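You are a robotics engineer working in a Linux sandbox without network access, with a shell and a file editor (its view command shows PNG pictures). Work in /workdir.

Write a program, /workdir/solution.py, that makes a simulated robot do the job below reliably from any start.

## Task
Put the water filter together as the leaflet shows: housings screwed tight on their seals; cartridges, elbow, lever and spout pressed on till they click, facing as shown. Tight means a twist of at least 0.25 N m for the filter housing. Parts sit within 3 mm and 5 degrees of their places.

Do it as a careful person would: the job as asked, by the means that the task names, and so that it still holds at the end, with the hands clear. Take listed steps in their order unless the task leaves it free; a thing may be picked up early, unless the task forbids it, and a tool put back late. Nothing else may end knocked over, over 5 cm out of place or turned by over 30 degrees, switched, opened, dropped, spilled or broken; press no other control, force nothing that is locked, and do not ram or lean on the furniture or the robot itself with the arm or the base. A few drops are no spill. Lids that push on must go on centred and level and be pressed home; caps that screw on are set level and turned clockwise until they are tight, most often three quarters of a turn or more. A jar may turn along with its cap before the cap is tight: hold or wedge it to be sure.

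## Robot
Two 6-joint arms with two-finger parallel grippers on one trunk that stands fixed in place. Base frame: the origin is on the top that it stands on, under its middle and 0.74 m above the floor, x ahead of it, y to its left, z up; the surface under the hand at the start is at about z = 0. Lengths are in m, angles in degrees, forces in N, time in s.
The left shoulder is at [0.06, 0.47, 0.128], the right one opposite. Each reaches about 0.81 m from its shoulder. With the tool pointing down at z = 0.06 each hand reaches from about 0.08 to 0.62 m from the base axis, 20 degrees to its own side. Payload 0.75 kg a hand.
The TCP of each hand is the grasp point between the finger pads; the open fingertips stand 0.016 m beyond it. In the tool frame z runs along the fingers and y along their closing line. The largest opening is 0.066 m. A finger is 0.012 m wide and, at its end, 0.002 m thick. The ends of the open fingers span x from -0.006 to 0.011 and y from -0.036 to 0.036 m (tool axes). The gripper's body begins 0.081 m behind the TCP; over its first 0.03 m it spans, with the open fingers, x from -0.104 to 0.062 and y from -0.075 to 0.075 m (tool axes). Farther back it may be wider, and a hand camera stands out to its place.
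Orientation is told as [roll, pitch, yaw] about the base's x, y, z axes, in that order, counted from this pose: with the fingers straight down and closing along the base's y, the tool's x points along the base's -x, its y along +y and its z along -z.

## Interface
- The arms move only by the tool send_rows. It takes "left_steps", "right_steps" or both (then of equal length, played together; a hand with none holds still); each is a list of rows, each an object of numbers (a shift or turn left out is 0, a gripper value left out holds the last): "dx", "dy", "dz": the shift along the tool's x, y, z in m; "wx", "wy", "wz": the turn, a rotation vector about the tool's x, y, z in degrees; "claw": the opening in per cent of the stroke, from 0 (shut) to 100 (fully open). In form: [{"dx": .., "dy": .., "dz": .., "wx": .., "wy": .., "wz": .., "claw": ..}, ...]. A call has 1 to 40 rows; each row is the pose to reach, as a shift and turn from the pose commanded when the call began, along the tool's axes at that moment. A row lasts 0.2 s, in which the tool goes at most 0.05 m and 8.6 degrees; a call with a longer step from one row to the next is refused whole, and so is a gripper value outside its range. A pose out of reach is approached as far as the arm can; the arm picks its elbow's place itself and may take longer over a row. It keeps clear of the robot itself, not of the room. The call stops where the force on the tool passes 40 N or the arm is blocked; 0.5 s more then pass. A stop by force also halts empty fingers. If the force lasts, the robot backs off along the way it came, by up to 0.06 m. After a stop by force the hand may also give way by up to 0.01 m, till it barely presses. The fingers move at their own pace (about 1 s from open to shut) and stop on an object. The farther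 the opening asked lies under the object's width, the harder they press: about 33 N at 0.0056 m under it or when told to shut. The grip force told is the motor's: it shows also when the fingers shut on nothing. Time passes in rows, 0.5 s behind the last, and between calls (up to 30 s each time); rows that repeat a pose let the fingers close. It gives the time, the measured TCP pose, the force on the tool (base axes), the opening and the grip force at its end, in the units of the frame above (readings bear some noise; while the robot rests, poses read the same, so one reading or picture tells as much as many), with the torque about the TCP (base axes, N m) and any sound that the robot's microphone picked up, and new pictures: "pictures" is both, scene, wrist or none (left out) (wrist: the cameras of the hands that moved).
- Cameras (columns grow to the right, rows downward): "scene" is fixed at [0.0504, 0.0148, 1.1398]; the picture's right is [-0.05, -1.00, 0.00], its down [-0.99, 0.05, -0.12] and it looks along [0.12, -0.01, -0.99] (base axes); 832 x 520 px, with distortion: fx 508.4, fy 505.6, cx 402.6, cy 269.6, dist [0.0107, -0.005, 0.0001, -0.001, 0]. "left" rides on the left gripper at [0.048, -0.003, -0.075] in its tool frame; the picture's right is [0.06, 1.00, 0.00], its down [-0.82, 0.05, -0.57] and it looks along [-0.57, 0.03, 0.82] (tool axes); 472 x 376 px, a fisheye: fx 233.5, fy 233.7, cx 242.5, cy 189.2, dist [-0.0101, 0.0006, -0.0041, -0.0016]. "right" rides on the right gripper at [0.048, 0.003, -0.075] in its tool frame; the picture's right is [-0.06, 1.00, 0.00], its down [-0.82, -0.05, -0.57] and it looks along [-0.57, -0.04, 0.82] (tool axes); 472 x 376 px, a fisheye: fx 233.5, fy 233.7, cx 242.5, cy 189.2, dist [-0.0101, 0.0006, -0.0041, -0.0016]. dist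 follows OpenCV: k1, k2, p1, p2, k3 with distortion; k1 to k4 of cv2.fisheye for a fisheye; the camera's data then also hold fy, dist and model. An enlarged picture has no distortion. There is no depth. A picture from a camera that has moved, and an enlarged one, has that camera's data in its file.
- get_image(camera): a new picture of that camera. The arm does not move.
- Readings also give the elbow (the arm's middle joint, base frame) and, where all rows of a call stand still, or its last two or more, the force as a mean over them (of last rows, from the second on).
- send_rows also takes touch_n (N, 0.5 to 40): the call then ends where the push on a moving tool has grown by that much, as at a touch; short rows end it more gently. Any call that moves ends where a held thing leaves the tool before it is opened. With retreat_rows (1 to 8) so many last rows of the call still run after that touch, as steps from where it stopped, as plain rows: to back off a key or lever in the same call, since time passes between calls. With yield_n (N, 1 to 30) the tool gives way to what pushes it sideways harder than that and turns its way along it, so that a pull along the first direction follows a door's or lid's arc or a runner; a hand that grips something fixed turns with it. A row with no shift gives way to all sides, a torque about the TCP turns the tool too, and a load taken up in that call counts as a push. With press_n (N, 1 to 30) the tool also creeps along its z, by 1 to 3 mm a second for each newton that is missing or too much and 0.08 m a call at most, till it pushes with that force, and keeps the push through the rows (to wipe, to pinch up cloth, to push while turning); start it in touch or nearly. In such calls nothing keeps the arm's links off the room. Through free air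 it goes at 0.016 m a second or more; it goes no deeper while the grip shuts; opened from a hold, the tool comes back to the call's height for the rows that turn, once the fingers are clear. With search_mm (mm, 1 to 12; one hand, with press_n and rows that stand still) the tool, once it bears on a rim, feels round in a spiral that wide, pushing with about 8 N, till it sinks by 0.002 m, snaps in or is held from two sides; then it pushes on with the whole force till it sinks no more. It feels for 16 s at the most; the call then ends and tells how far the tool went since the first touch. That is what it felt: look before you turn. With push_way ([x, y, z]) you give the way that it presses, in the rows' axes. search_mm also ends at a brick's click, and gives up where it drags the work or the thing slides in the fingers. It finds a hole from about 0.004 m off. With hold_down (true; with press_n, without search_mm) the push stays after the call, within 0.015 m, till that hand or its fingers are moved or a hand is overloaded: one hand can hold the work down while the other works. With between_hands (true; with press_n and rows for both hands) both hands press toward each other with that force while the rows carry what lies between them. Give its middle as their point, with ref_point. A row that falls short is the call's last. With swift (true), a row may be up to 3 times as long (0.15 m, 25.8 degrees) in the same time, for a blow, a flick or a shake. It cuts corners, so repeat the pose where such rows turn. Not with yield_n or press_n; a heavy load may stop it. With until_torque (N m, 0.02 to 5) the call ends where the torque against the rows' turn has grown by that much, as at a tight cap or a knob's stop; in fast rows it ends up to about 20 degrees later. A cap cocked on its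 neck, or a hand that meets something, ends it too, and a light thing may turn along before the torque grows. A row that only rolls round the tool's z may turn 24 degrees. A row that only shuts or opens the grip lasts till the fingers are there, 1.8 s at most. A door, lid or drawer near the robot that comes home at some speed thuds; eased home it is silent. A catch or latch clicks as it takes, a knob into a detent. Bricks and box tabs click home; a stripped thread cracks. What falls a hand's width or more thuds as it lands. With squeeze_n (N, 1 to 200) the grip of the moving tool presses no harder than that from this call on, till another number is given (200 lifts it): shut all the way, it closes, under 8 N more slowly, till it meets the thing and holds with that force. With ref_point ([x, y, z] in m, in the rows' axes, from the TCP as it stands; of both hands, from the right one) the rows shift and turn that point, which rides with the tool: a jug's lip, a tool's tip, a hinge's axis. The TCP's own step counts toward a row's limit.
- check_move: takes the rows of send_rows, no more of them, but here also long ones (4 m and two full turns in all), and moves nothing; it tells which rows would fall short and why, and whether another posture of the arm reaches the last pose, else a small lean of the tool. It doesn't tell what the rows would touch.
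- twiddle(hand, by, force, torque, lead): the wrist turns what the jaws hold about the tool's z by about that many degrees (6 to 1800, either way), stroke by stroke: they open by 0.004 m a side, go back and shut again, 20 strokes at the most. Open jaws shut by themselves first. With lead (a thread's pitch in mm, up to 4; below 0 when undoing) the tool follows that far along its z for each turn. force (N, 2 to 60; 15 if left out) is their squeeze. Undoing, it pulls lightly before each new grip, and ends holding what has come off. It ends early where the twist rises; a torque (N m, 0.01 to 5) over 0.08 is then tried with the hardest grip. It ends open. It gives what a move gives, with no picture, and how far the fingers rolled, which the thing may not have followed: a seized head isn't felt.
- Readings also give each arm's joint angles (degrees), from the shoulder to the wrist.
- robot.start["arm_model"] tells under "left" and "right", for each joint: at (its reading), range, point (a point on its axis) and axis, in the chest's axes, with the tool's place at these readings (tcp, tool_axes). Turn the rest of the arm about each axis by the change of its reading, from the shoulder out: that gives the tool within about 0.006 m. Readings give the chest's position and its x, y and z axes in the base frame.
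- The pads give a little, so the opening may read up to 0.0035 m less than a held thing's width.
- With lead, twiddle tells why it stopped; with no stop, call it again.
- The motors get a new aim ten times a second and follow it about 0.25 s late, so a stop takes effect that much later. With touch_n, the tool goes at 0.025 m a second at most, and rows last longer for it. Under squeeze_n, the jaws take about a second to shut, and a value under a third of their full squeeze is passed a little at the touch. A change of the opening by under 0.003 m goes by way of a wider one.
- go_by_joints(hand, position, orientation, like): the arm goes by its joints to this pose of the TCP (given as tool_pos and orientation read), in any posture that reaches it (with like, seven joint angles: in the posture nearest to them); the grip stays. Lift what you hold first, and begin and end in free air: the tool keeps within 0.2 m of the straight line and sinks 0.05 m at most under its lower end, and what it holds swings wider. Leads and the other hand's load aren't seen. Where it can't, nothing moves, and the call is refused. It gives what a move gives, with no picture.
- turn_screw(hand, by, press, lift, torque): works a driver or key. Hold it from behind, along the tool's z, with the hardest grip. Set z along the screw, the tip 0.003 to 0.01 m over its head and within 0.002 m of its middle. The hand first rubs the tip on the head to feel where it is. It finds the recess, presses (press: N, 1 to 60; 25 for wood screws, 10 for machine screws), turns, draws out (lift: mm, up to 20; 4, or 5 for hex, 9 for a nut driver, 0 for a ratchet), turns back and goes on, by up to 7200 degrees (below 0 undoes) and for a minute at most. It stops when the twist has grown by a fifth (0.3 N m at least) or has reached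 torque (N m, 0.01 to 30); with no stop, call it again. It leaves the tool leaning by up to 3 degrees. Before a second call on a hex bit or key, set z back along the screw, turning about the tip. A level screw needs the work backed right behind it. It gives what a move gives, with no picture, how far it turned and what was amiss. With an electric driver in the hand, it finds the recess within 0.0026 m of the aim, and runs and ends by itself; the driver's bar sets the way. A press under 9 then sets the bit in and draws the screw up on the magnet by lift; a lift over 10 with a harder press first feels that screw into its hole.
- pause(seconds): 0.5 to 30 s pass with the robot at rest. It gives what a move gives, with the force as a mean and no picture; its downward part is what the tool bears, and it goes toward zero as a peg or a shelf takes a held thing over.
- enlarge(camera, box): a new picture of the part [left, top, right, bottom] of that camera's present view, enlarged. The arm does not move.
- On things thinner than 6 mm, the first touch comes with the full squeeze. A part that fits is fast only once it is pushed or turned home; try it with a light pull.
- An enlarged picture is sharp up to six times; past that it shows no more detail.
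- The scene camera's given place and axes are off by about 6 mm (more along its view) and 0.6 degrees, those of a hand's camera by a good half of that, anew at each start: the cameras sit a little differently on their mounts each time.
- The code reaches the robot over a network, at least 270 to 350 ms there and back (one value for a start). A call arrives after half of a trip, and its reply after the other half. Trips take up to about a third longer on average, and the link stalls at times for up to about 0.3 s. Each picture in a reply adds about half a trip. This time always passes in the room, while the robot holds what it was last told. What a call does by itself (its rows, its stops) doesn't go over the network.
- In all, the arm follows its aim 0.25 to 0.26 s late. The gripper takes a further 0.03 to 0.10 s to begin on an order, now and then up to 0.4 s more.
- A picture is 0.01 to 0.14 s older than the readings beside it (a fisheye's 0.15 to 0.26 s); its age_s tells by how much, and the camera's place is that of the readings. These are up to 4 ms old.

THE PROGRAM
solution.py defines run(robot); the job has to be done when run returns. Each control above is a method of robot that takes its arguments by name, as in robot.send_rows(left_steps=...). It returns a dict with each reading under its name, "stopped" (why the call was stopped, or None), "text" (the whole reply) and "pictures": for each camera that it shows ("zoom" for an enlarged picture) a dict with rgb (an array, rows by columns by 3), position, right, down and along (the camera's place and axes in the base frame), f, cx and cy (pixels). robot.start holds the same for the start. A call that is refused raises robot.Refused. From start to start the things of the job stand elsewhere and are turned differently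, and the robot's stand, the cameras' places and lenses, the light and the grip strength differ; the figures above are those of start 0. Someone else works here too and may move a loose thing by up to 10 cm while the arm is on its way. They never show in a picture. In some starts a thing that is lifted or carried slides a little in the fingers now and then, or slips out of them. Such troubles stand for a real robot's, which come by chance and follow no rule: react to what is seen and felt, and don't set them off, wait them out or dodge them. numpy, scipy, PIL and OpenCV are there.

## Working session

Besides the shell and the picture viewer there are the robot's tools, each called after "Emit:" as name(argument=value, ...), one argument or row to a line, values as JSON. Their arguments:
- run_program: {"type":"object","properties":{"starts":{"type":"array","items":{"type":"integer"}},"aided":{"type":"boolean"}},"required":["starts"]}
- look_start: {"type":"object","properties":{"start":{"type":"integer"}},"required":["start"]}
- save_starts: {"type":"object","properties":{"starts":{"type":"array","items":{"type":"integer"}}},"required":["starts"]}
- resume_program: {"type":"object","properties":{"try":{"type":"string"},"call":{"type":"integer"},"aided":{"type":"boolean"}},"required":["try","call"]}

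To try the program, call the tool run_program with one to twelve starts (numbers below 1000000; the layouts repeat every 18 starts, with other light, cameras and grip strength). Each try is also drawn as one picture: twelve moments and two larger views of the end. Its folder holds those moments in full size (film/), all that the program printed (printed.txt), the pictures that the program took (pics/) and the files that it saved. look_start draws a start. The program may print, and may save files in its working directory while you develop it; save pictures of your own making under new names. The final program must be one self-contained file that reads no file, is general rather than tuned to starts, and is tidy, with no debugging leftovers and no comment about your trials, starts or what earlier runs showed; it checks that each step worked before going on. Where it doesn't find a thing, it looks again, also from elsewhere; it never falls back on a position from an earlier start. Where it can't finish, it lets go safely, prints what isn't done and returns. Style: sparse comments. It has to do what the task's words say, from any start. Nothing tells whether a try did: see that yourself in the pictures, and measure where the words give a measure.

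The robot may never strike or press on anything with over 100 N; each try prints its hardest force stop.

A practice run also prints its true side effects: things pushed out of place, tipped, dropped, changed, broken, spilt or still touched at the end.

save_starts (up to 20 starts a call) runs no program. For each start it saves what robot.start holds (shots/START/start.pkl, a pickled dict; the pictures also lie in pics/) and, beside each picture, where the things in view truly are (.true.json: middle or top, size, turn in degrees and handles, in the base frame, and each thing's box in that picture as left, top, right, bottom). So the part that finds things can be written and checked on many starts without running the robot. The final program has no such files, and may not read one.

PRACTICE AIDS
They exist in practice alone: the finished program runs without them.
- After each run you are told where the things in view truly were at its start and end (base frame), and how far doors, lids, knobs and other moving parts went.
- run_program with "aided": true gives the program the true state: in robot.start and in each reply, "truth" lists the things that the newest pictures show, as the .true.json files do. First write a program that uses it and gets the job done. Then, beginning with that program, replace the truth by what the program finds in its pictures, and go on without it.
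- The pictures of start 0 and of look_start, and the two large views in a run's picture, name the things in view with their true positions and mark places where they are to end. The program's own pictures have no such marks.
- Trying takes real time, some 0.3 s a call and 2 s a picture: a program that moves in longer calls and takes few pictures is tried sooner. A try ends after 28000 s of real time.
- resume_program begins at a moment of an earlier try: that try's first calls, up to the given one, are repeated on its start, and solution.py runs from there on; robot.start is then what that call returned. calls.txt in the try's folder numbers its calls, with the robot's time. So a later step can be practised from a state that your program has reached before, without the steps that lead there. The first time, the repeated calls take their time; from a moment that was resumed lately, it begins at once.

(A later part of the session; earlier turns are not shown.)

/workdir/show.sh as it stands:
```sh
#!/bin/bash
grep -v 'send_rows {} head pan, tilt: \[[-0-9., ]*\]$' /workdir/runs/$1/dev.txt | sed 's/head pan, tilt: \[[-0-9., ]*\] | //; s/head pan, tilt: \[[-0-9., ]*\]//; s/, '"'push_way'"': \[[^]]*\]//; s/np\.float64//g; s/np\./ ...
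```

View /workdir/tmp/a.png

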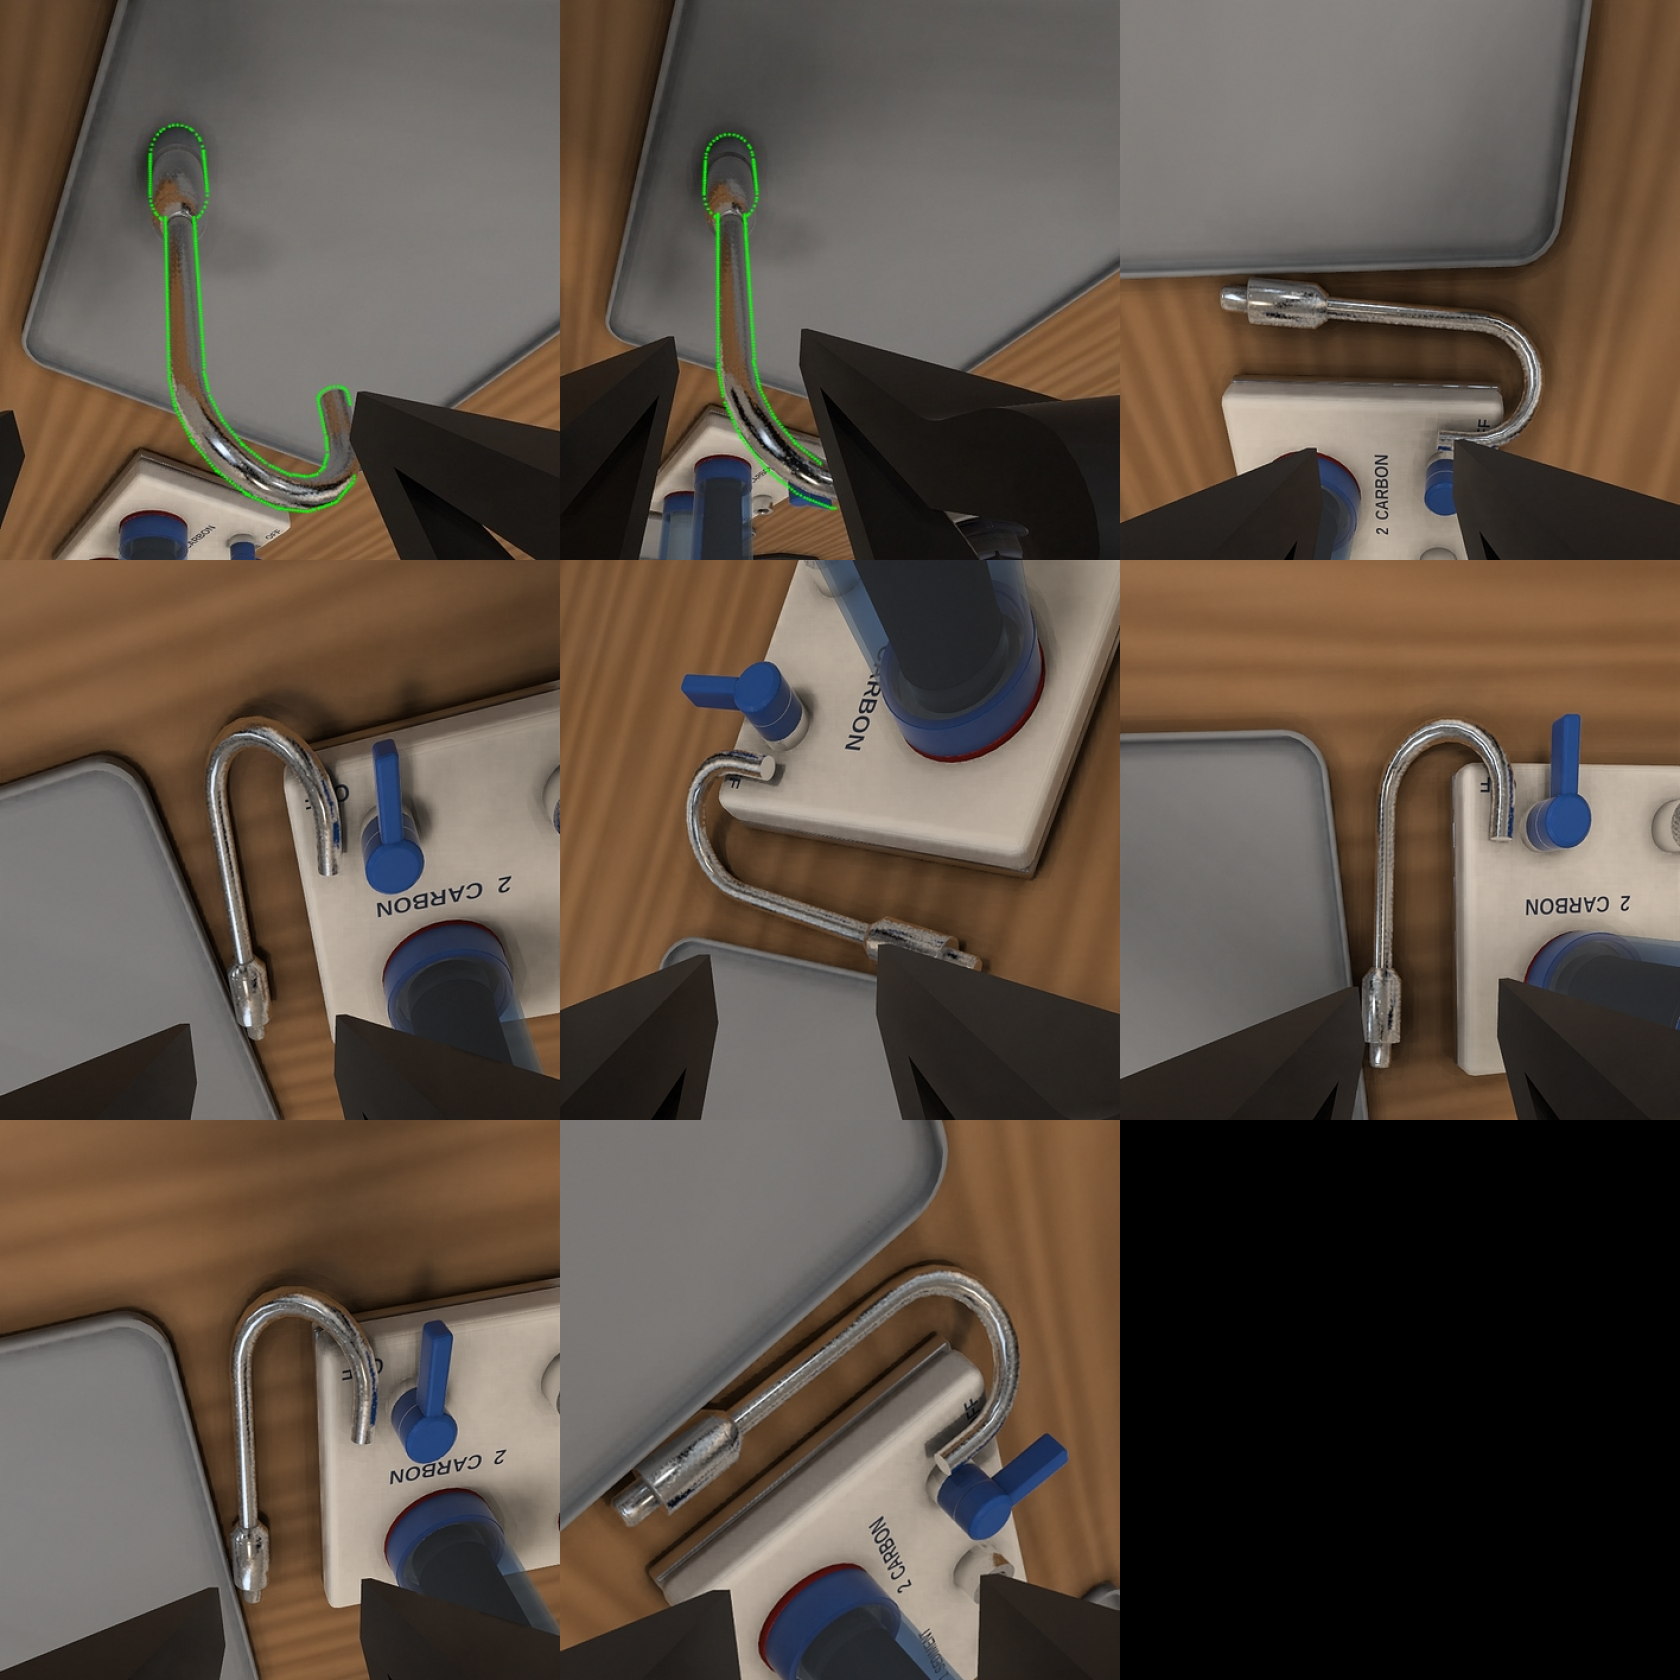

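```bash
cd /workdir && ./show.sh 023_start68 | sed -n '/DONE carbon/,/DONE second housing/p' | grep -v 'review\|sweep' | cut -c1-230
```

```text
[307 615s] DONE carbon cartridge
[307 615s] PLAN first housing right True 0.65 row 14 lean 29 30 yaw -0
[312 629s]   sight housing 0.89 311 [0.2,1.1,0.2] [0.4,-0.5,0.4] est-true [-0.4,2.2,-1.4] yaw 3.2/-83 tilt 0.3/0
[317 635s]   sight housing 0.93 242 [-0.9,-0.1,0.3] [-0.7,0.8,0.6] est-true [-1.2,2.2,-1.1] yaw 3.8/-83 tilt 1.2/0
[320 641s]   width 56.9
[327 652s]   base 1.00/82 anchor 0.90/199 [0.4,1.5,-0.3] [0.0,0.2,-0.0]
[327 652s]   measure 1 ['0.84/78','0.82/250'] 1 1 [0.6,2.0,-0.3] [1.0,-0.4,0.2] est-true [-0.7,2.2,-0.2] yaw 30.3/-56 tilt 0.6/1
[333 658s]   base 0.99/91 anchor 0.93/207 [0.6,1.6,-0.1] [0.0,0.3,-0.1]
[333 658s]   measure 1 ['0.85/80','0.83/250'] 1 1 [-0.4,-0.3,0.8] [-0.1,0.2,-0.1] est-true [-0.5,1.6,-0.8] yaw 30.0/-57 tilt 0.3/0
[336 666s]   hover [-0.4,-0.7,116.7] [-0.2,0.0,0.0]
[337 668s]   lowered 0 [-1.4,-0.5,103.6] [-0.1,0.2,-0.3] F [2,13,2] T [-0.21,0.15,-0.06] []
[347 679s]   base 1.00/167 anchor 0.85/282 [0.3,0.3,-0.4] [-0.1,0.1,-0.0]
[347 679s]   measure 1 ['0.91/191','0.83/250'] 1 1 [1.0,1.4,-0.9] [0.5,-0.4,0.0] est-true [-0.7,2.4,-0.6] yaw 29.8/-57 tilt 0.6/1
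[349 684s]   hover [-0.2,0.3,18.0] [-0.0,0.1,-0.0]
[350 687s]   lowered 0 [-0.5,-0.6,8.2] [0.1,0.3,-0.4] F [1,2,9] T [-0.36,0.37,-0.11] []
[351 688s]   down [-0.3,-0.3,8.2] [0.2,0.1,-0.4] F [1,6,14] T [-0.31,0.42,-0.13] []
[357 693s]   base 0.91/216 anchor 0.87/339 [0.1,1.2,-0.4] [0.1,0.2,-0.0]
[357 693s]   check first housing ['0.94/266','0.95/329'] 8.8 tilt 0.2 yaw 101.8 TRUE mid [-50.0,29.9,117.0] yaw 18 tilt 0
[357 693s] STROKE left 4 -210 3.0
[362 707s]   sight housing 1.0 320 [0.3,0.8,0.4] [0.1,0.1,-1.6] est-true [-0.2,3.0,0.1] yaw 25.5/-57 tilt 0.3/0
[367 713s]   sight housing 0.97 319 [0.1,-0.3,0.1] [-0.0,-0.0,-1.7] est-true [-0.1,2.7,0.2] yaw 23.9/-57 tilt 0.3/0
[369 718s]   width 38.8
[371 729s]   turn -210 False F [3,-7,17] T [0.57,0.21,0.03] []
[371 729s]   turned -210 0.47
[374 739s]   width 38.5
[376 752s]   turn -210 False F [1,-4,15] T [-0.04,0.02,0.1] []
[376 752s]   turned -420 0.37
[381 757s]   base 0.99/508 anchor 0.99/508 [-0.1,-0.5,0.1] [-0.0,0.1,0.0]
[381 757s]   check first housing ['0.98/343'] 5.7 tilt 0.2 yaw -111.1 TRUE mid [-50.0,29.9,114.0] yaw -43 tilt 0
[381 757s] STROKE left 4 -210 3.0
[385 768s]   sight housing 1.0 320 [0.5,1.3,0.0] [0.1,0.1,-0.3] est-true [0.0,3.2,-0.3] yaw 174.0/-118 tilt 0.2/0
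[389 772s]   sight housing 0.97 316 [-0.1,-0.2,0.0] [-0.0,0.1,-1.0] est-true [-0.0,3.0,-0.3] yaw 173.0/-118 tilt 0.3/0
[391 777s]   width 38.7
[393 788s]   turn -210 False F [-1,0,11] T [-0.45,-0.18,0.12] []
[393 788s]   turned -210 0.37
[397 799s]   width 38.5
[399 811s]   turn -210 False F [2,-7,17] T [0.44,0.16,0.05] []
[399 811s]   turned -420 0.37
[404 816s]   base 0.97/463 anchor 0.97/463 [-0.0,-0.1,0.3] [0.0,0.1,0.0]
[404 816s]   check first housing ['0.96/341'] 2.1 tilt 0.2 yaw 36.9 TRUE mid [-49.4,30.8,110.0] yaw -104 tilt 0
[404 816s] STROKE left 4 -210 3.1
[408 826s]   sight housing 1.0 320 [0.5,0.9,0.1] [0.1,0.1,1.3] est-true [-0.1,2.9,0.1] yaw -36.5/-178 tilt 0.3/0
[412 831s]   sight housing 0.95 317 [-0.1,0.1,-0.0] [0.0,0.1,1.6] est-true [-0.2,2.9,0.1] yaw -34.8/-178 tilt 0.3/0
[414 837s]   width 38.4
[416 847s]   turn -210 False F [-1,0,10] T [-0.49,-0.07,0.12] []
[416 847s]   turned -210 0.37
[419 858s]   width 38.7
[420 861s] send_rows {'until_torque': 0.35} stopped in row 10 (left hand): the torque grew by the amount asked; the commanded pose is now the measured one
[420 861s]   turn -38 True F [4,-3,2] T [-0.07,0.04,-0.67] []
[421 862s]   turn -46 False F [0,0,0] T [0.27,0.04,0.99] []
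[422 864s]   turn -54 False F [0,1,1] T [-0.08,-0.01,0.87] []
[422 864s]   turned -264 0.37
[427 870s]   base 0.98/280 anchor 0.98/280 [0.4,1.3,0.4] [-0.0,0.0,0.1]
[427 870s]   check first housing ['0.94/348'] -0.2 tilt 0.2 yaw -9.7 TRUE mid [-49.7,29.9,108.0] yaw 8 tilt 0
[427 870s] DONE first housing
[427 870s] PLAN second housing right True 0.35 row 14 lean 29 30 yaw -0
[431 883s]   sight housing 0.94 315 [0.4,-1.6,0.6] [0.7,-0.4,-0.6] est-true [-0.0,1.5,-0.6] yaw -1.1/-15 tilt 0.1/0
[436 889s]   sight housing 0.92 242 [-0.2,0.2,0.2] [0.1,-0.0,0.7] est-true [-0.3,1.7,-0.4] yaw -0.4/-15 tilt 0.2/0
[438 894s]   width 56.9
[445 905s]   base 0.00/0 anchor 0.87/188 [0.0,0.5,0.4] [0.1,0.3,-0.0]
[445 905s]   measure 1 ['0.91/85','0.79/219'] 1 1 [-0.7,-0.0,0.0] [0.1,0.3,-0.1] est-true [-0.1,1.5,-0.8] yaw -14.2/-29 tilt 0.5/0
[451 911s]   base 0.76/4 anchor 0.83/192 [0.1,0.3,1.0] [0.1,0.3,-0.0]
[451 911s]   measure 1 ['0.97/84','0.79/224'] 1 1 [0.4,0.1,0.1] [-0.1,-0.2,-0.0] est-true [-0.1,1.8,-1.0] yaw -14.2/-29 tilt 0.3/0
[456 921s]   hover [-0.9,-0.3,117.5] [0.2,-0.1,0.1]
[457 924s]   lowered 0 [-0.8,-0.5,104.2] [0.0,-0.1,-0.0] F [0,-4,0] T [0.19,-0.03,0.11] []
[467 934s]   base 0.99/164 anchor 0.88/233 [-0.0,0.6,0.8] [0.1,0.3,-0.1]
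[467 934s]   measure 7 ['0.81/246','0.84/56'] -1 1 [1.0,0.1,-0.4] [0.0,-0.5,0.2] est-true [0.8,1.6,-1.2] yaw -13.8/-29 tilt 0.5/0
[469 942s]   hover [-0.4,0.2,19.1] [-0.0,0.0,-0.0]
[470 944s]   lowered 0 [-0.1,0.4,8.3] [0.1,-0.0,-0.1] F [0,5,9] T [-0.42,0.21,-0.2] []
[471 946s]   down [0.4,0.5,8.3] [0.2,-0.3,-0.1] F [0,1,12] T [-0.31,0.13,-0.26] []
[477 950s]   base 0.99/199 anchor 0.94/245 [0.1,1.3,0.9] [0.0,0.3,0.0]
[477 950s]   check second housing ['0.98/91','0.93/328'] 8.7 tilt 0.3 yaw 60.6 TRUE mid [50.0,29.3,117.0] yaw 45 tilt 0
[477 950s] STROKE right 7 -150 4.3
[481 961s]   sight housing 0.93 254 [-0.8,0.5,0.2] [0.3,0.3,0.4] est-true [-1.3,1.9,-0.3] yaw -13.4/-29 tilt 0.3/0
[488 971s]   sight housing 0.92 277 [-0.3,0.5,-0.1] [0.3,0.3,-0.5] est-true [-1.6,2.4,-0.4] yaw -14.0/-29 tilt 0.6/0
[493 980s]   width 38.0
[494 991s]   turn -150 False F [2,-15,0] T [0.15,-0.25,0.25] []
[494 991s]   turned -150 0.47
[497 1002s]   width 38.0
[498 1013s]   turn -150 False F [2,-14,0] T [0.04,-0.07,0.28] []
[498 1013s]   turned -300 0.52
[502 1024s]   width 37.9
[503 1035s]   turn -150 False F [1,-15,-1] T [0.17,-0.2,0.31] []
[503 1035s]   turned -450 0.54
[508 1041s]   base 1.00/129 anchor 1.00/129 [1.3,0.3,0.4] [0.1,-0.1,-0.2]
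[508 1041s]   check second housing ['0.90/269'] 4.9 tilt 0.4 yaw -88.6 TRUE mid [49.5,30.2,113.0] yaw -45 tilt 0
[508 1041s] STROKE right 7 -150 4.2
[512 1051s]   sight housing 0.93 253 [-1.5,0.2,0.5] [-0.3,0.0,-2.4] est-true [-0.6,1.9,0.1] yaw -165.6/-120 tilt 0.3/0
[518 1059s]   sight housing 0.92 280 [0.1,0.2,-0.1] [0.1,0.1,-0.6] est-true [-0.5,2.1,0.0] yaw -166.2/-120 tilt 0.4/0
[522 1067s]   width 37.8
[523 1077s]   turn -150 False F [0,-16,-4] T [0.4,-0.04,0.29] []
[523 1077s]   turned -150 0.55
[527 1088s]   width 38.0
[528 1098s]   turn -150 False F [2,-10,0] T [-0.01,-0.13,0.31] []
[528 1098s]   turned -300 0.56
[532 1110s]   width 37.9
[533 1118s]   turn -150 False F [2,-13,0] T [0.23,0.04,0.28] []
[533 1118s]   turned -450 0.56
[538 1123s]   base 1.00/131 anchor 1.00/131 [0.6,0.3,0.1] [0.0,-0.0,-0.1]
[538 1123s]   check second housing ['0.89/266'] 1.2 tilt 0.4 yaw 117.4 TRUE mid [50.5,30.0,110.0] yaw -136 tilt 0
[538 1123s] STROKE right 7 -165 4.1
[542 1134s]   sight housing 0.91 251 [-1.8,-0.2,0.1] [-0.3,-0.0,-0.5] est-true [-0.6,2.6,-0.9] yaw 42.2/149 tilt 0.2/0
[546 1138s]   sight housing 0.94 280 [-0.2,0.3,0.1] [0.0,0.1,-1.8] est-true [-0.8,2.8,-0.8] yaw 40.4/149 tilt 0.4/0
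[549 1145s]   width 38.7
[550 1156s]   turn -165 False F [0,-18,1] T [0.19,-0.34,0.25] []
[550 1156s]   turned -165 0.56
[553 1166s]   width 38.1
[554 1170s] send_rows {'until_torque': 0.35} stopped in row 8 (right hand): the torque grew by the amount asked; the commanded pose is now the measured one
[554 1170s]   turn -35 True F [-7,-5,-6] T [0.26,-0.32,-0.58] []
[555 1171s]   turn -43 False F [12,16,1] T [-0.4,0.51,0.98] []
[556 1173s]   turn -51 False F [13,16,0] T [-0.38,0.34,1.25] []
[556 1173s]   turned -216 0.55
[561 1179s]   base 0.86/184 anchor 0.86/184 [0.2,-1.5,-1.0] [-0.1,-0.0,-2.9]
[561 1179s] TROUBLE the base is not where it was
[575 1205s] STROKE right 6 -150 4.1
[578 1211s]   sight housing 0.84 238 [-2.6,-5.9,-0.0] [-0.9,1.6,-5.4] est-true [-0.2,2.6,-0.6] yaw -12.1/-58 tilt 0.2/0
[583 1218s]   sight housing 0.85 292 [0.3,0.0,-0.2] [0.0,-0.0,0.5] est-true [0.1,2.7,-0.8] yaw -11.6/-58 tilt 0.2/0
[588 1227s]   width 38.1
[589 1229s] send_rows {'until_torque': 0.35} stopped in row 3 (right hand): the torque grew by the amount asked; the commanded pose is now the measured one
[589 1229s]   turn -2 True F [-9,-10,-5] T [0.53,-0.67,-0.55] []
[590 1231s]   turn -10 False F [14,19,2] T [-0.27,0.26,1.08] []
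[591 1232s]   turn -18 False F [14,20,0] T [-0.36,0.29,0.96] []
[591 1232s]   turned -18 0.47
[596 1238s]   base 0.92/379 anchor 0.92/379 [2.6,-6.2,0.4] [0.1,0.1,-5.4]
[596 1238s]   check second housing ['0.92/276'] -0.8 tilt 0.2 yaw 49.2 TRUE mid [49.9,29.8,108.0] yaw 20 tilt 0
[596 1238s] DONE second housing
```

```bash
cd /workdir && ./show.sh 023_start54 | sed -n '/DONE carbon/,/DONE first housing/p' | grep -v ' turn \|review [^b]' | cut -c1-230
```

```text
[332 671s] DONE carbon cartridge
[332 671s] PLAN first housing right True 0.32 row 14 lean 30 30 yaw 0
[337 688s]   sight housing 0.99 313 [-0.7,-1.0,-0.4] [0.3,-0.5,-0.2] est-true [-2.1,-2.3,-1.1] yaw 2.0/119 tilt 0.2/0
[344 697s]   sight housing 0.98 250 [-0.3,-0.4,0.1] [-0.5,0.4,0.2] est-true [-2.4,-2.7,-1.0] yaw 2.1/119 tilt 0.6/0
[348 705s]   width 57.3
[355 718s]   base 0.97/108 anchor 0.91/185 [-0.3,-0.2,-0.2] [-0.2,0.1,0.1]
[355 718s]   measure 1 ['0.84/80','0.86/243'] 1 1 [-1.9,0.0,-0.2] [-0.7,0.4,-0.5] est-true [-1.3,-1.1,0.0] yaw 48.2/166 tilt 0.4/1
[364 728s]   base 1.00/105 anchor 0.90/190 [-0.2,-0.1,0.2] [-0.2,0.1,0.1]
[364 728s]   measure 1 ['0.83/84','0.88/250'] 1 1 [-0.2,0.1,0.3] [0.2,0.1,0.0] est-true [-0.9,-0.7,-0.3] yaw 48.5/166 tilt 0.8/2
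[369 738s]   hover [0.6,-0.4,117.3] [-0.3,0.1,0.1]
[370 740s]   lowered 0 [0.4,0.9,106.3] [-0.2,0.0,0.0] F [8,13,5] T [-0.34,0.11,0.1] []
[380 751s]   base 0.98/231 anchor 0.91/239 [-0.3,-0.4,0.2] [-0.3,0.0,-0.0]
[380 751s]   measure 1 ['0.83/131','0.86/250'] 1 1 [0.8,1.2,0.2] [0.7,-0.3,-0.1] est-true [-1.0,0.1,-0.1] yaw 48.8/166 tilt 0.7/1
[385 762s]   hover [1.1,0.5,19.4] [-0.3,0.1,-0.0]
[386 764s]   lowered 0 [-0.1,0.4,9.4] [0.2,-0.1,0.3] F [1,0,13] T [-0.37,0.21,0.2] []
[387 766s]   down [-0.2,0.7,9.3] [0.4,-0.1,0.1] F [2,0,16] T [-0.32,0.24,0.23] []
[393 771s]   base 0.90/291 anchor 0.90/244 [-0.3,-0.2,0.1] [-0.2,-0.1,0.1]
[393 771s]   check first housing ['0.75/143','0.98/336'] 9.5 tilt 0.2 yaw -45.9 TRUE mid [-50.1,29.6,117.0] yaw 72 tilt 0
[393 771s] STROKE right 6 -150 4.1
[397 786s]   sight housing 0.92 255 [-1.3,0.7,-0.2] [0.2,0.1,0.7] est-true [-2.5,0.4,0.2] yaw 48.4/166 tilt 0.1/0
[402 792s]   sight housing 0.91 286 [-0.2,0.1,0.2] [0.0,0.0,-0.9] est-true [-2.8,0.5,0.4] yaw 47.5/166 tilt 0.1/0
[405 799s]   width 39.3
[406 806s]   turned -150 0.47
[409 815s]   width 38.9
[410 825s]   turned -300 0.52
[413 834s]   width 39.3
[414 842s]   turned -450 0.52
[419 848s]   base 0.97/236 anchor 0.97/236 [-0.3,0.7,0.0] [-0.0,-0.0,0.1]
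[419 848s]   check first housing ['0.92/288'] 5.5 tilt 0.4 yaw 163.7 TRUE mid [-50.1,29.6,113.0] yaw -22 tilt 0
[419 848s] STROKE right 6 -150 4.1
[423 856s]   sight housing 0.97 253 [-2.0,0.6,-0.0] [-0.2,-0.3,0.7] est-true [-2.9,0.4,0.3] yaw -101.9/72 tilt 0.1/0
[428 862s]   sight housing 0.95 288 [0.2,0.1,0.2] [0.0,-0.0,-0.3] est-true [-2.7,0.6,0.5] yaw -102.2/72 tilt 0.1/0
[431 869s]   width 38.9
[432 878s]   turned -150 0.52
[436 889s]   width 38.8
[437 897s]   turned -300 0.52
[441 909s]   width 38.3
[442 916s]   turned -450 0.52
[447 922s]   base 0.97/244 anchor 0.97/244 [-0.4,-0.1,0.1] [-0.0,-0.0,0.0]
[447 922s]   check first housing ['0.91/289'] 1.7 tilt 0.4 yaw 13.9 TRUE mid [-50.1,29.6,109.0] yaw -114 tilt 0
[447 922s] STROKE right 4 -225 3.9
[451 931s]   sight housing 0.99 321 [-1.7,-0.2,-0.2] [-0.1,-0.3,1.5] est-true [-2.9,-0.5,0.3] yaw 109.1/-20 tilt 0.1/0
[455 936s]   sight housing 0.96 320 [0.0,-0.2,0.2] [-0.1,0.0,-0.6] est-true [-2.9,-0.7,0.5] yaw 108.5/-20 tilt 0.1/0
[457 941s]   width 39.0
[459 952s] send_rows {'until_torque': 0.35} stopped in row 17 (right hand): the torque grew by the amount asked; the commanded pose is now the measured one
[461 956s]   turned -225 0.51
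[466 970s]   width 39.0
[467 972s] send_rows {'until_torque': 0.35} stopped in row 4 (right hand): the torque grew by the amount asked; the commanded pose is now the measured one
[470 980s] send_rows {'until_torque': 0.35} stopped in row 15 (right hand): the held thing left the tool; the commanded pose is now the measured one
[470 980s] TROUBLE the housing slipped out of the fingers
[477 993s]   sweep [ 0.26 -0.02] 64 5.02 2 [0.74 0.72]
[481 1001s]   sweep [0.35 0.12] 12 1.104 4 [0.74 0.72]
[485 1008s]   sweep [ 0.52 -0.4 ] 126 0.995 6 [0.74 0.72]
[485 1008s]   review base 0.73
[486 1012s] STROKE right 6 -150 4.0
[490 1020s]   sight housing 0.87 236 [-3.1,-21.0,2.4] [-0.3,0.4,-8.3] est-true [-2.6,0.6,-0.6] yaw -121.5/167 tilt 0.2/0
[496 1028s]   sight housing 0.89 270 [0.2,-0.4,1.0] [-0.2,-0.0,0.8] est-true [-2.4,0.2,0.3] yaw -120.7/167 tilt 0.2/0
[501 1037s]   width 38.4
[502 1039s] send_rows {'until_torque': 0.35} stopped in row 3 (right hand): the torque grew by the amount asked; the commanded pose is now the measured one
[505 1050s]   turned -150 0.47
[510 1056s]   base 0.87/281 anchor 0.87/281 [-12.7,-13.4,-0.1] [-0.1,-0.0,8.1]
[510 1056s] TROUBLE the base is not where it was
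[515 1066s]   sweep [ 0.26 -0.04] 58 4.967 2 [0.74 0.72]
[519 1076s]   sweep [0.35 0.12] 9 1.089 4 [0.74 0.72]
[522 1080s]   sweep [0.35 0.44] 130 1.0 6 [0.74 0.72]
[522 1080s]   review base 0.81
[532 1101s]   rank spout ['1.00/0.90'] (True,'est-true [-2.5,0.1,-2.2] yaw -99.5/-99 tilt 2.2/2')
[532 1101s]   rank spout ['0.75/0.90','0.70/0.89','0.84/0.89','0.66/0.50','0.67/0.46'] (True,'est-true [-2.2,-0.1,-2.2] yaw -99.4/-99 tilt 2.4/2')
[532 1101s]   inspect spout True est-true [-2.2,-0.1,-2.2] yaw -99.4/-99 tilt 2.4/2
[533 1111s] STROKE right 5 -180 4.0
[536 1117s]   sight housing 0.95 245 [4.9,0.2,-2.7] [0.2,-1.3,-1.0] est-true [-2.4,0.7,0.2] yaw 90.4/166 tilt 0.2/0
[541 1124s]   sight housing 0.92 275 [0.0,0.1,-0.5] [-0.0,0.0,0.2] est-true [-2.3,0.7,-0.3] yaw 90.5/166 tilt 0.3/0
[543 1128s]   width 38.2
[544 1130s] send_rows {'until_torque': 0.35} stopped in row 3 (right hand): the torque grew by the amount asked; the commanded pose is now the measured one
[546 1134s]   turned -18 0.47
[551 1140s]   base 0.68/283 anchor 0.68/283 [-14.2,-13.5,0.3] [0.0,0.1,8.2]
[551 1140s] TROUBLE the base is not where it was
[556 1152s]   sweep [ 0.24 -0.07] 59 5.226 2 [0.74 0.72]
[560 1160s]   sweep [0.35 0.12] 9 1.126 4 [0.74 0.72]
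[563 1164s]   sweep [0.35 0.47] 130 1.0 6 [0.74 0.72]
[563 1164s]   review base 0.78
[564 1170s] STROKE right 7 -165 4.1
[567 1176s]   sight housing 0.92 230 [2.1,-4.6,0.4] [-0.1,0.6,0.9] est-true [-2.4,1.0,0.2] yaw 78.0/166 tilt 0.2/0
[573 1184s]   sight housing 0.91 256 [0.1,-0.2,0.3] [0.0,-0.1,1.5] est-true [-2.3,0.9,0.5] yaw 79.5/166 tilt 0.1/0
[575 1189s]   width 38.7
[576 1191s] send_rows {'until_torque': 0.35} stopped in row 4 (right hand): the torque grew by the amount asked; the commanded pose is now the measured one
[578 1194s]   turned -23 0.47
[583 1200s]   base 0.81/113 anchor 0.81/113 [-11.4,-14.1,0.1] [-0.0,0.0,6.2]
[583 1200s]   check first housing ['0.92/262'] 0.6 tilt 0.3 yaw -34.9 TRUE mid [-50.5,30.2,108.0] yaw 64 tilt 0
[583 1200s] DONE first housing
```

```bash
cd /workdir && ./show.sh 023_start54 | sed -n '/\[447/,/DONE first housing/p' | grep  ' turn \|send_rows\|STROKE' | cut -c1-200; echo; for r in runs/02[23]_start*; do n=${r#runs/}; echo $n; ./show.sh $n | grep -A3 'turn .* True' | grep ' turn ' | sed 's/\[[0-9]* [0-9]*s\] *turn //; s/F \[[^]]*\] T \[[^,]*,[^,]*,//; s/\] \[\]//; s/False//; s/True/S/' | tr '\n' '|'; echo; done
```

```text
[447 922s] STROKE right 4 -225 3.9
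[459 952s] send_rows {'until_torque': 0.35} stopped in row 17 (right hand): the torque grew by the amount asked; the commanded pose is now the measured one
[459 952s]   turn -192 True F [4,10,8] T [-0.36,0.24,-0.26] []
[460 954s]   turn -200 False F [9,16,9] T [-0.32,0.05,0.47] []
[461 956s]   turn -225 False F [5,12,2] T [-0.35,0.09,0.42] []
[467 972s] send_rows {'until_torque': 0.35} stopped in row 4 (right hand): the torque grew by the amount asked; the commanded pose is now the measured one
[467 972s]   turn -11 True F [-4,-8,-8] T [0.34,-0.17,-0.34] []
[468 974s]   turn -19 False F [5,14,8] T [-0.3,0.13,0.63] []
[469 976s]   turn -27 False F [-4,-7,-5] T [0.22,-0.09,0.5] []
[470 980s] send_rows {'until_torque': 0.35} stopped in row 15 (right hand): the held thing left the tool; the commanded pose is now the measured one
[486 1012s] STROKE right 6 -150 4.0
[502 1039s] send_rows {'until_torque': 0.35} stopped in row 3 (right hand): the torque grew by the amount asked; the commanded pose is now the measured one
[502 1039s]   turn -1 True F [-7,-8,-9] T [0.23,-0.29,-0.29] []
[503 1041s]   turn -9 False F [13,21,0] T [-0.27,0.17,0.63] []
[504 1043s]   turn -17 False F [10,19,-5] T [-0.32,0.11,0.4] []
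[505 1050s]   turn -150 False F [-4,-15,-8] T [0.4,0.07,0.49] []
[533 1111s] STROKE right 5 -180 4.0
[544 1130s] send_rows {'until_torque': 0.35} stopped in row 3 (right hand): the torque grew by the amount asked; the commanded pose is now the measured one
[544 1130s]   turn -2 True F [-6,-9,-10] T [0.32,-0.07,-0.26] []
[545 1132s]   turn -10 False F [10,19,-4] T [-0.22,0.23,0.63] []
[546 1134s]   turn -18 False F [12,23,1] T [-0.41,0.27,0.82] []
[564 1170s] STROKE right 7 -165 4.1
[576 1191s] send_rows {'until_torque': 0.35} stopped in row 4 (right hand): the torque grew by the amount asked; the commanded pose is now the measured one
[576 1191s]   turn -7 True F [-10,-7,-8] T [0.24,-0.13,-0.4] []
[577 1193s]   turn -15 False F [14,22,-1] T [-0.44,0.26,0.88] []
[578 1194s]   turn -23 False F [13,21,-2] T [-0.13,0.18,0.63] []

022_start37
-36 S -0.64|-44  0.8|-52  0.93|-20 S -0.61|-28  0.56|-135  0.84|
022_start38
-113 S -0.41|-121  1.17|-129  0.87|-45 S -0.67|-53  1.02|-61  0.94|
022_start40
-97 S -0.61|-105  0.88|-113  0.81|-205 S -0.55|-213  1.0|-221  0.8|
022_start41
-50 S -0.36|-58  0.91|-66  0.79|-53 S -0.29|-61  0.77|-69  0.46|-85 S -0.48|-93  0.59|-101  0.49|-150  0.73|
022_start42
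-1 S -0.51|-9  0.94|-17  0.81|-88 S -0.51|-96  0.79|-104  0.54|
022_start43
-47 S -0.59|-55  0.75|-63  0.83|-197 S -0.44|-205  0.79|-213  0.85|
022_start44
-41 S -0.16|-49  1.11|-57  0.94|-12 S -0.08|-20  0.14|-210  0.1|-8 S -0.07|-16  0.09|-210  0.04|-43 S -0.25|-51  1.0|-59  1.08|
022_start45
-60 S -0.73|-68  1.04|-76  1.04|-38 S -0.15|-46  0.09|-210  0.13|-41 S -0.29|-49  0.53|-57  0.89|
022_start46
-33 S -0.27|-41  0.97|-49  0.83|-35 S -0.09|-43  0.05|-225  0.1|-190 S -0.51|-198  0.81|-206  0.7|
022_start47
-8 S -0.55|-16  0.82|-24  0.65|-203 S -0.29|-211  0.5|-219  0.52|
022_start48
-3 S -0.56|-11  0.77|-19  0.61|-21 S -0.09|-29  0.08|-210  0.08|-7 S -0.09|-15  0.1|-41 S -0.49|-49  0.73|-57  0.73|
022_start53
-42 S -0.56|-50  1.04|-58  0.87|-41 S -0.6|-49  1.11|-57  0.84|
023_start17
-40 S -0.43|-48  0.92|-56  0.66|
023_start54
-192 S -0.26|-200  0.47|-225  0.42|-11 S -0.34|-19  0.63|-27  0.5|-1 S -0.29|-9  0.63|-17  0.4|-150  0.49|-2 S -0.26|-10  0.63|-18  0.82|-7 S -0.4|-15  0.88|-23  0.63|-53 S -0.2|-61  0.57|-69  0.5|
023_start55
-40 S -0.67|-48  0.94|-56  0.84|-128 S -0.79|-136  0.64|-144  0.92|
023_start57
-28 S -0.55|-36  0.54|-44  0.71|-204 S -0.54|-212  0.56|
023_start63
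-100 S -0.47|-108  0.48|-116  0.51|-40 S -0.37|-48  1.08|-56  0.72|
023_start65
-68 S -0.59|-76  0.57|-84  0.44|-94 S -0.44|-102  0.89|-110  0.72|-46 S -0.54|-54  0.85|-62  0.98|
023_start67
-20 S -0.09|-28  0.07|-225  0.07|-192 S -0.81|-200  1.06|-208  1.0|-9 S -0.52|-17  0.82|-25  1.05|
023_start68
-38 S -0.67|-46  0.99|-54  0.87|-35 S -0.58|-43  0.98|-51  1.25|-2 S -0.55|-10  1.08|-18  0.96|
023_start69
-107 S -0.23|-115  1.2|-123  0.84|-88 S -0.65|-96  0.81|-104  0.55|
023_start70
-155 S -0.44|-163  0.67|-171  0.59|-48 S -0.47|-56  0.81|-64  0.63|
023_start71
-52 S -0.56|-60  0.8|-68  0.65|-15 S -0.41|-23  0.87|-31  0.85|
023_start9
-41 S -0.54|-49  0.95|-57  0.81|-36 S -0.41|-44  0.93|-52  0.81|
```

```bash
cd /workdir && cat > t32.py <<'E'
import re,sys,glob,numpy as np
for d in sorted(sum((glob.glob('runs/%s'%a) for a in sys.argv[1:]),[])):
    L=open(d+'/dev.txt').read().split('\n')
    for name in ('first housing','second housing'):
        idx=[i for i,l in enumerate(L) if 'check '+name in l and 'TRUE' in l]
        if not idx: continue
        ys=[(float(re.search(r'yaw (-?\d+) tilt',L[i].split('TRUE')[1]).group(1)), re.search(r'mid \[([^\]]*)\]',L[i]).group(1).split(',')[2]) for i in idx]
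        seg=L[idx[0]:idx[-1]]
        t=[(re.search(r'turn (-?\d+) (\w+)',l).groups(), float(re.search(r'T \[[^,]*,[^,]*,([^\]]*)\]',l).group(1))) for l in seg if re.search(r'  turn -?\d',l)]
        run=np.median([x for (a,s),x in t[:4]])
        k=[i for i,((a,s),x) in enumerate(t) if s=='True']
        rows=[re.search(r'STROKE (\w+ \d+)',l).group(1) for l in seg if 'STROKE' in l]
        print(d[5:],name[:3],'extra %4d'%((ys[0][0]-ys[-1][0]+180)%360-180),'z',ys[0][1],ys[-1][1],'run %.2f'%run,'peak %.2f'%max(x for _,x in t), 'net %.2f'%(max(x for _,x in t)-run), rows[-1], [x for _,x in t[k[-1]+1:]] if k else '')
E
python t32.py '02[23]*' | sort -k4 -n
```

```text
023_start54 sec extra    7 z  117.0  108.0 run 0.10 peak 0.57 net 0.47 left 4 [0.57, 0.5]
022_start41 fir extra    8 z  117.0  108.0 run 0.09 peak 0.91 net 0.82 left 4 [0.91, 0.79]
022_start42 sec extra    8 z  117.0  108.0 run 0.23 peak 0.79 net 0.57 right 5 [0.79, 0.54]
022_start47 fir extra    8 z  117.0  108.0 run 0.26 peak 0.82 net 0.56 left 7 [0.82, 0.65]
022_start48 fir extra    8 z  117.0  108.0 run 0.22 peak 0.77 net 0.55 right 7 [0.77, 0.61]
022_start48 sec extra    8 z  117.0  108.0 run 0.08 peak 0.73 net 0.66 right 4 [0.73, 0.73]
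023_start54 fir extra    8 z  117.0  108.0 run 0.25 peak 0.88 net 0.63 right 7 [0.88, 0.63]
023_start55 sec extra    8 z  117.0  108.0 run 0.31 peak 0.92 net 0.61 left 7 [0.64, 0.92]
023_start70 fir extra    8 z  117.0  108.0 run 0.11 peak 0.67 net 0.57 left 5 [0.67, 0.59]
023_start70 sec extra    8 z  117.0  108.0 run 0.07 peak 0.81 net 0.74 left 4 [0.81, 0.63]
022_start37 fir extra    9 z  117.0  108.0 run 0.10 peak 0.93 net 0.83 left 4 [0.8, 0.93]
022_start41 sec extra    9 z  117.0  108.0 run 0.28 peak 0.77 net 0.49 left 7 [0.59, 0.49, 0.73]
022_start43 sec extra    9 z  117.0  108.0 run 0.07 peak 0.85 net 0.78 right 4 [0.79, 0.85]
022_start44 sec extra    9 z  117.0  108.0 run 0.08 peak 1.08 net 1.00 left 4 [1.0, 1.08]
022_start45 sec extra    9 z  117.0  108.0 run 0.11 peak 0.89 net 0.78 left 4 [0.53, 0.89]
022_start46 fir extra    9 z  117.0  108.0 run 0.07 peak 0.97 net 0.90 left 4 [0.97, 0.83]
022_start53 sec extra    9 z  117.0  108.0 run 0.07 peak 1.11 net 1.04 right 4 [1.11, 0.84]
023_start17 fir extra    9 z  117.0  108.0 run 0.10 peak 0.92 net 0.82 left 4 [0.92, 0.66]
023_start69 sec extra    9 z  117.0  108.0 run 0.09 peak 0.81 net 0.72 left 4 [0.81, 0.55]
023_start71 sec extra    9 z  117.0  108.0 run 0.10 peak 0.87 net 0.77 right 4 [0.87, 0.85]
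022_start38 fir extra   10 z  117.0  108.0 run 0.11 peak 1.17 net 1.06 left 4 [1.17, 0.87]
022_start43 fir extra   10 z  117.0  108.0 run 0.07 peak 0.83 net 0.76 right 4 [0.75, 0.83]
022_start44 fir extra   10 z  117.0  108.0 run 0.07 peak 1.11 net 1.04 left 4 [1.11, 0.94]
022_start46 sec extra   10 z  117.0  108.0 run 0.06 peak 0.81 net 0.76 left 4 [0.81, 0.7]
022_start53 fir extra   10 z  117.0  108.0 run 0.11 peak 1.04 net 0.94 left 4 [1.04, 0.87]
023_start17 sec extra   10 z  117.0  108.0 run 0.05 peak 0.60 net 0.55 right 4 
023_start55 fir extra   10 z  117.0  108.0 run 0.08 peak 0.94 net 0.86 left 4 [0.94, 0.84]
023_start63 sec extra   10 z  117.0  108.0 run 0.12 peak 1.08 net 0.96 left 4 [1.08, 0.72]
023_start65 sec extra   10 z  117.0  108.0 run 0.09 peak 0.98 net 0.89 left 4 [0.85, 0.98]
023_start68 fir extra   10 z  117.0  108.0 run 0.08 peak 0.99 net 0.92 left 4 [0.99, 0.87]
023_start9 fir extra   10 z  117.0  108.0 run 0.08 peak 0.95 net 0.86 right 4 [0.95, 0.81]
023_start9 sec extra   10 z  117.0  108.0 run 0.12 peak 0.93 net 0.81 left 4 [0.93, 0.81]
022_start38 sec extra   11 z  117.0  108.0 run 0.08 peak 1.02 net 0.95 left 4 [1.02, 0.94]
022_start42 fir extra   11 z  117.0  108.0 run 0.28 peak 0.94 net 0.66 left 7 [0.94, 0.81]
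023_start65 fir extra   11 z  117.0  108.0 run 0.23 peak 0.89 net 0.67 left 7 [0.89, 0.72]
023_start67 fir extra   11 z  117.0  108.0 run 0.07 peak 1.06 net 0.99 left 4 [1.06, 1.0]
023_start69 fir extra   11 z  117.0  108.0 run 0.26 peak 1.20 net 0.94 left 4 [1.2, 0.84]
023_start67 sec extra   12 z  117.0  108.0 run 0.28 peak 1.05 net 0.77 right 7 [0.82, 1.05]
022_start47 sec extra   21 z  117.0  108.0 run 0.13 peak 0.52 net 0.39 left 4 [0.5, 0.52]
023_start57 sec extra   21 z  117.0  108.0 run 0.09 peak 0.56 net 0.47 right 4 [0.56]
023_start57 fir extra   22 z  117.0  108.0 run 0.26 peak 0.71 net 0.45 left 7 [0.54, 0.71]
023_start63 fir extra   22 z  117.0  108.0 run 0.08 peak 0.51 net 0.43 right 4 [0.48, 0.51]
022_start37 sec extra   24 z  117.0  108.0 run 0.31 peak 0.84 net 0.53 left 7 [0.56, 0.84]
022_start40 fir extra   24 z  117.0  108.0 run 0.20 peak 0.88 net 0.68 right 7 [0.88, 0.81]
022_start40 sec extra   24 z  117.0  108.0 run 0.10 peak 1.00 net 0.90 right 4 [1.0, 0.8]
023_start71 fir extra   24 z  117.0  108.0 run 0.12 peak 0.80 net 0.68 left 4 [0.8, 0.65]
022_start45 fir extra   25 z  117.0  108.0 run 0.08 peak 1.04 net 0.96 right 4 [1.04, 1.04]
023_start68 sec extra   25 z  117.0  108.0 run 0.29 peak 1.25 net 0.96 right 6 [1.08, 0.96]
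```

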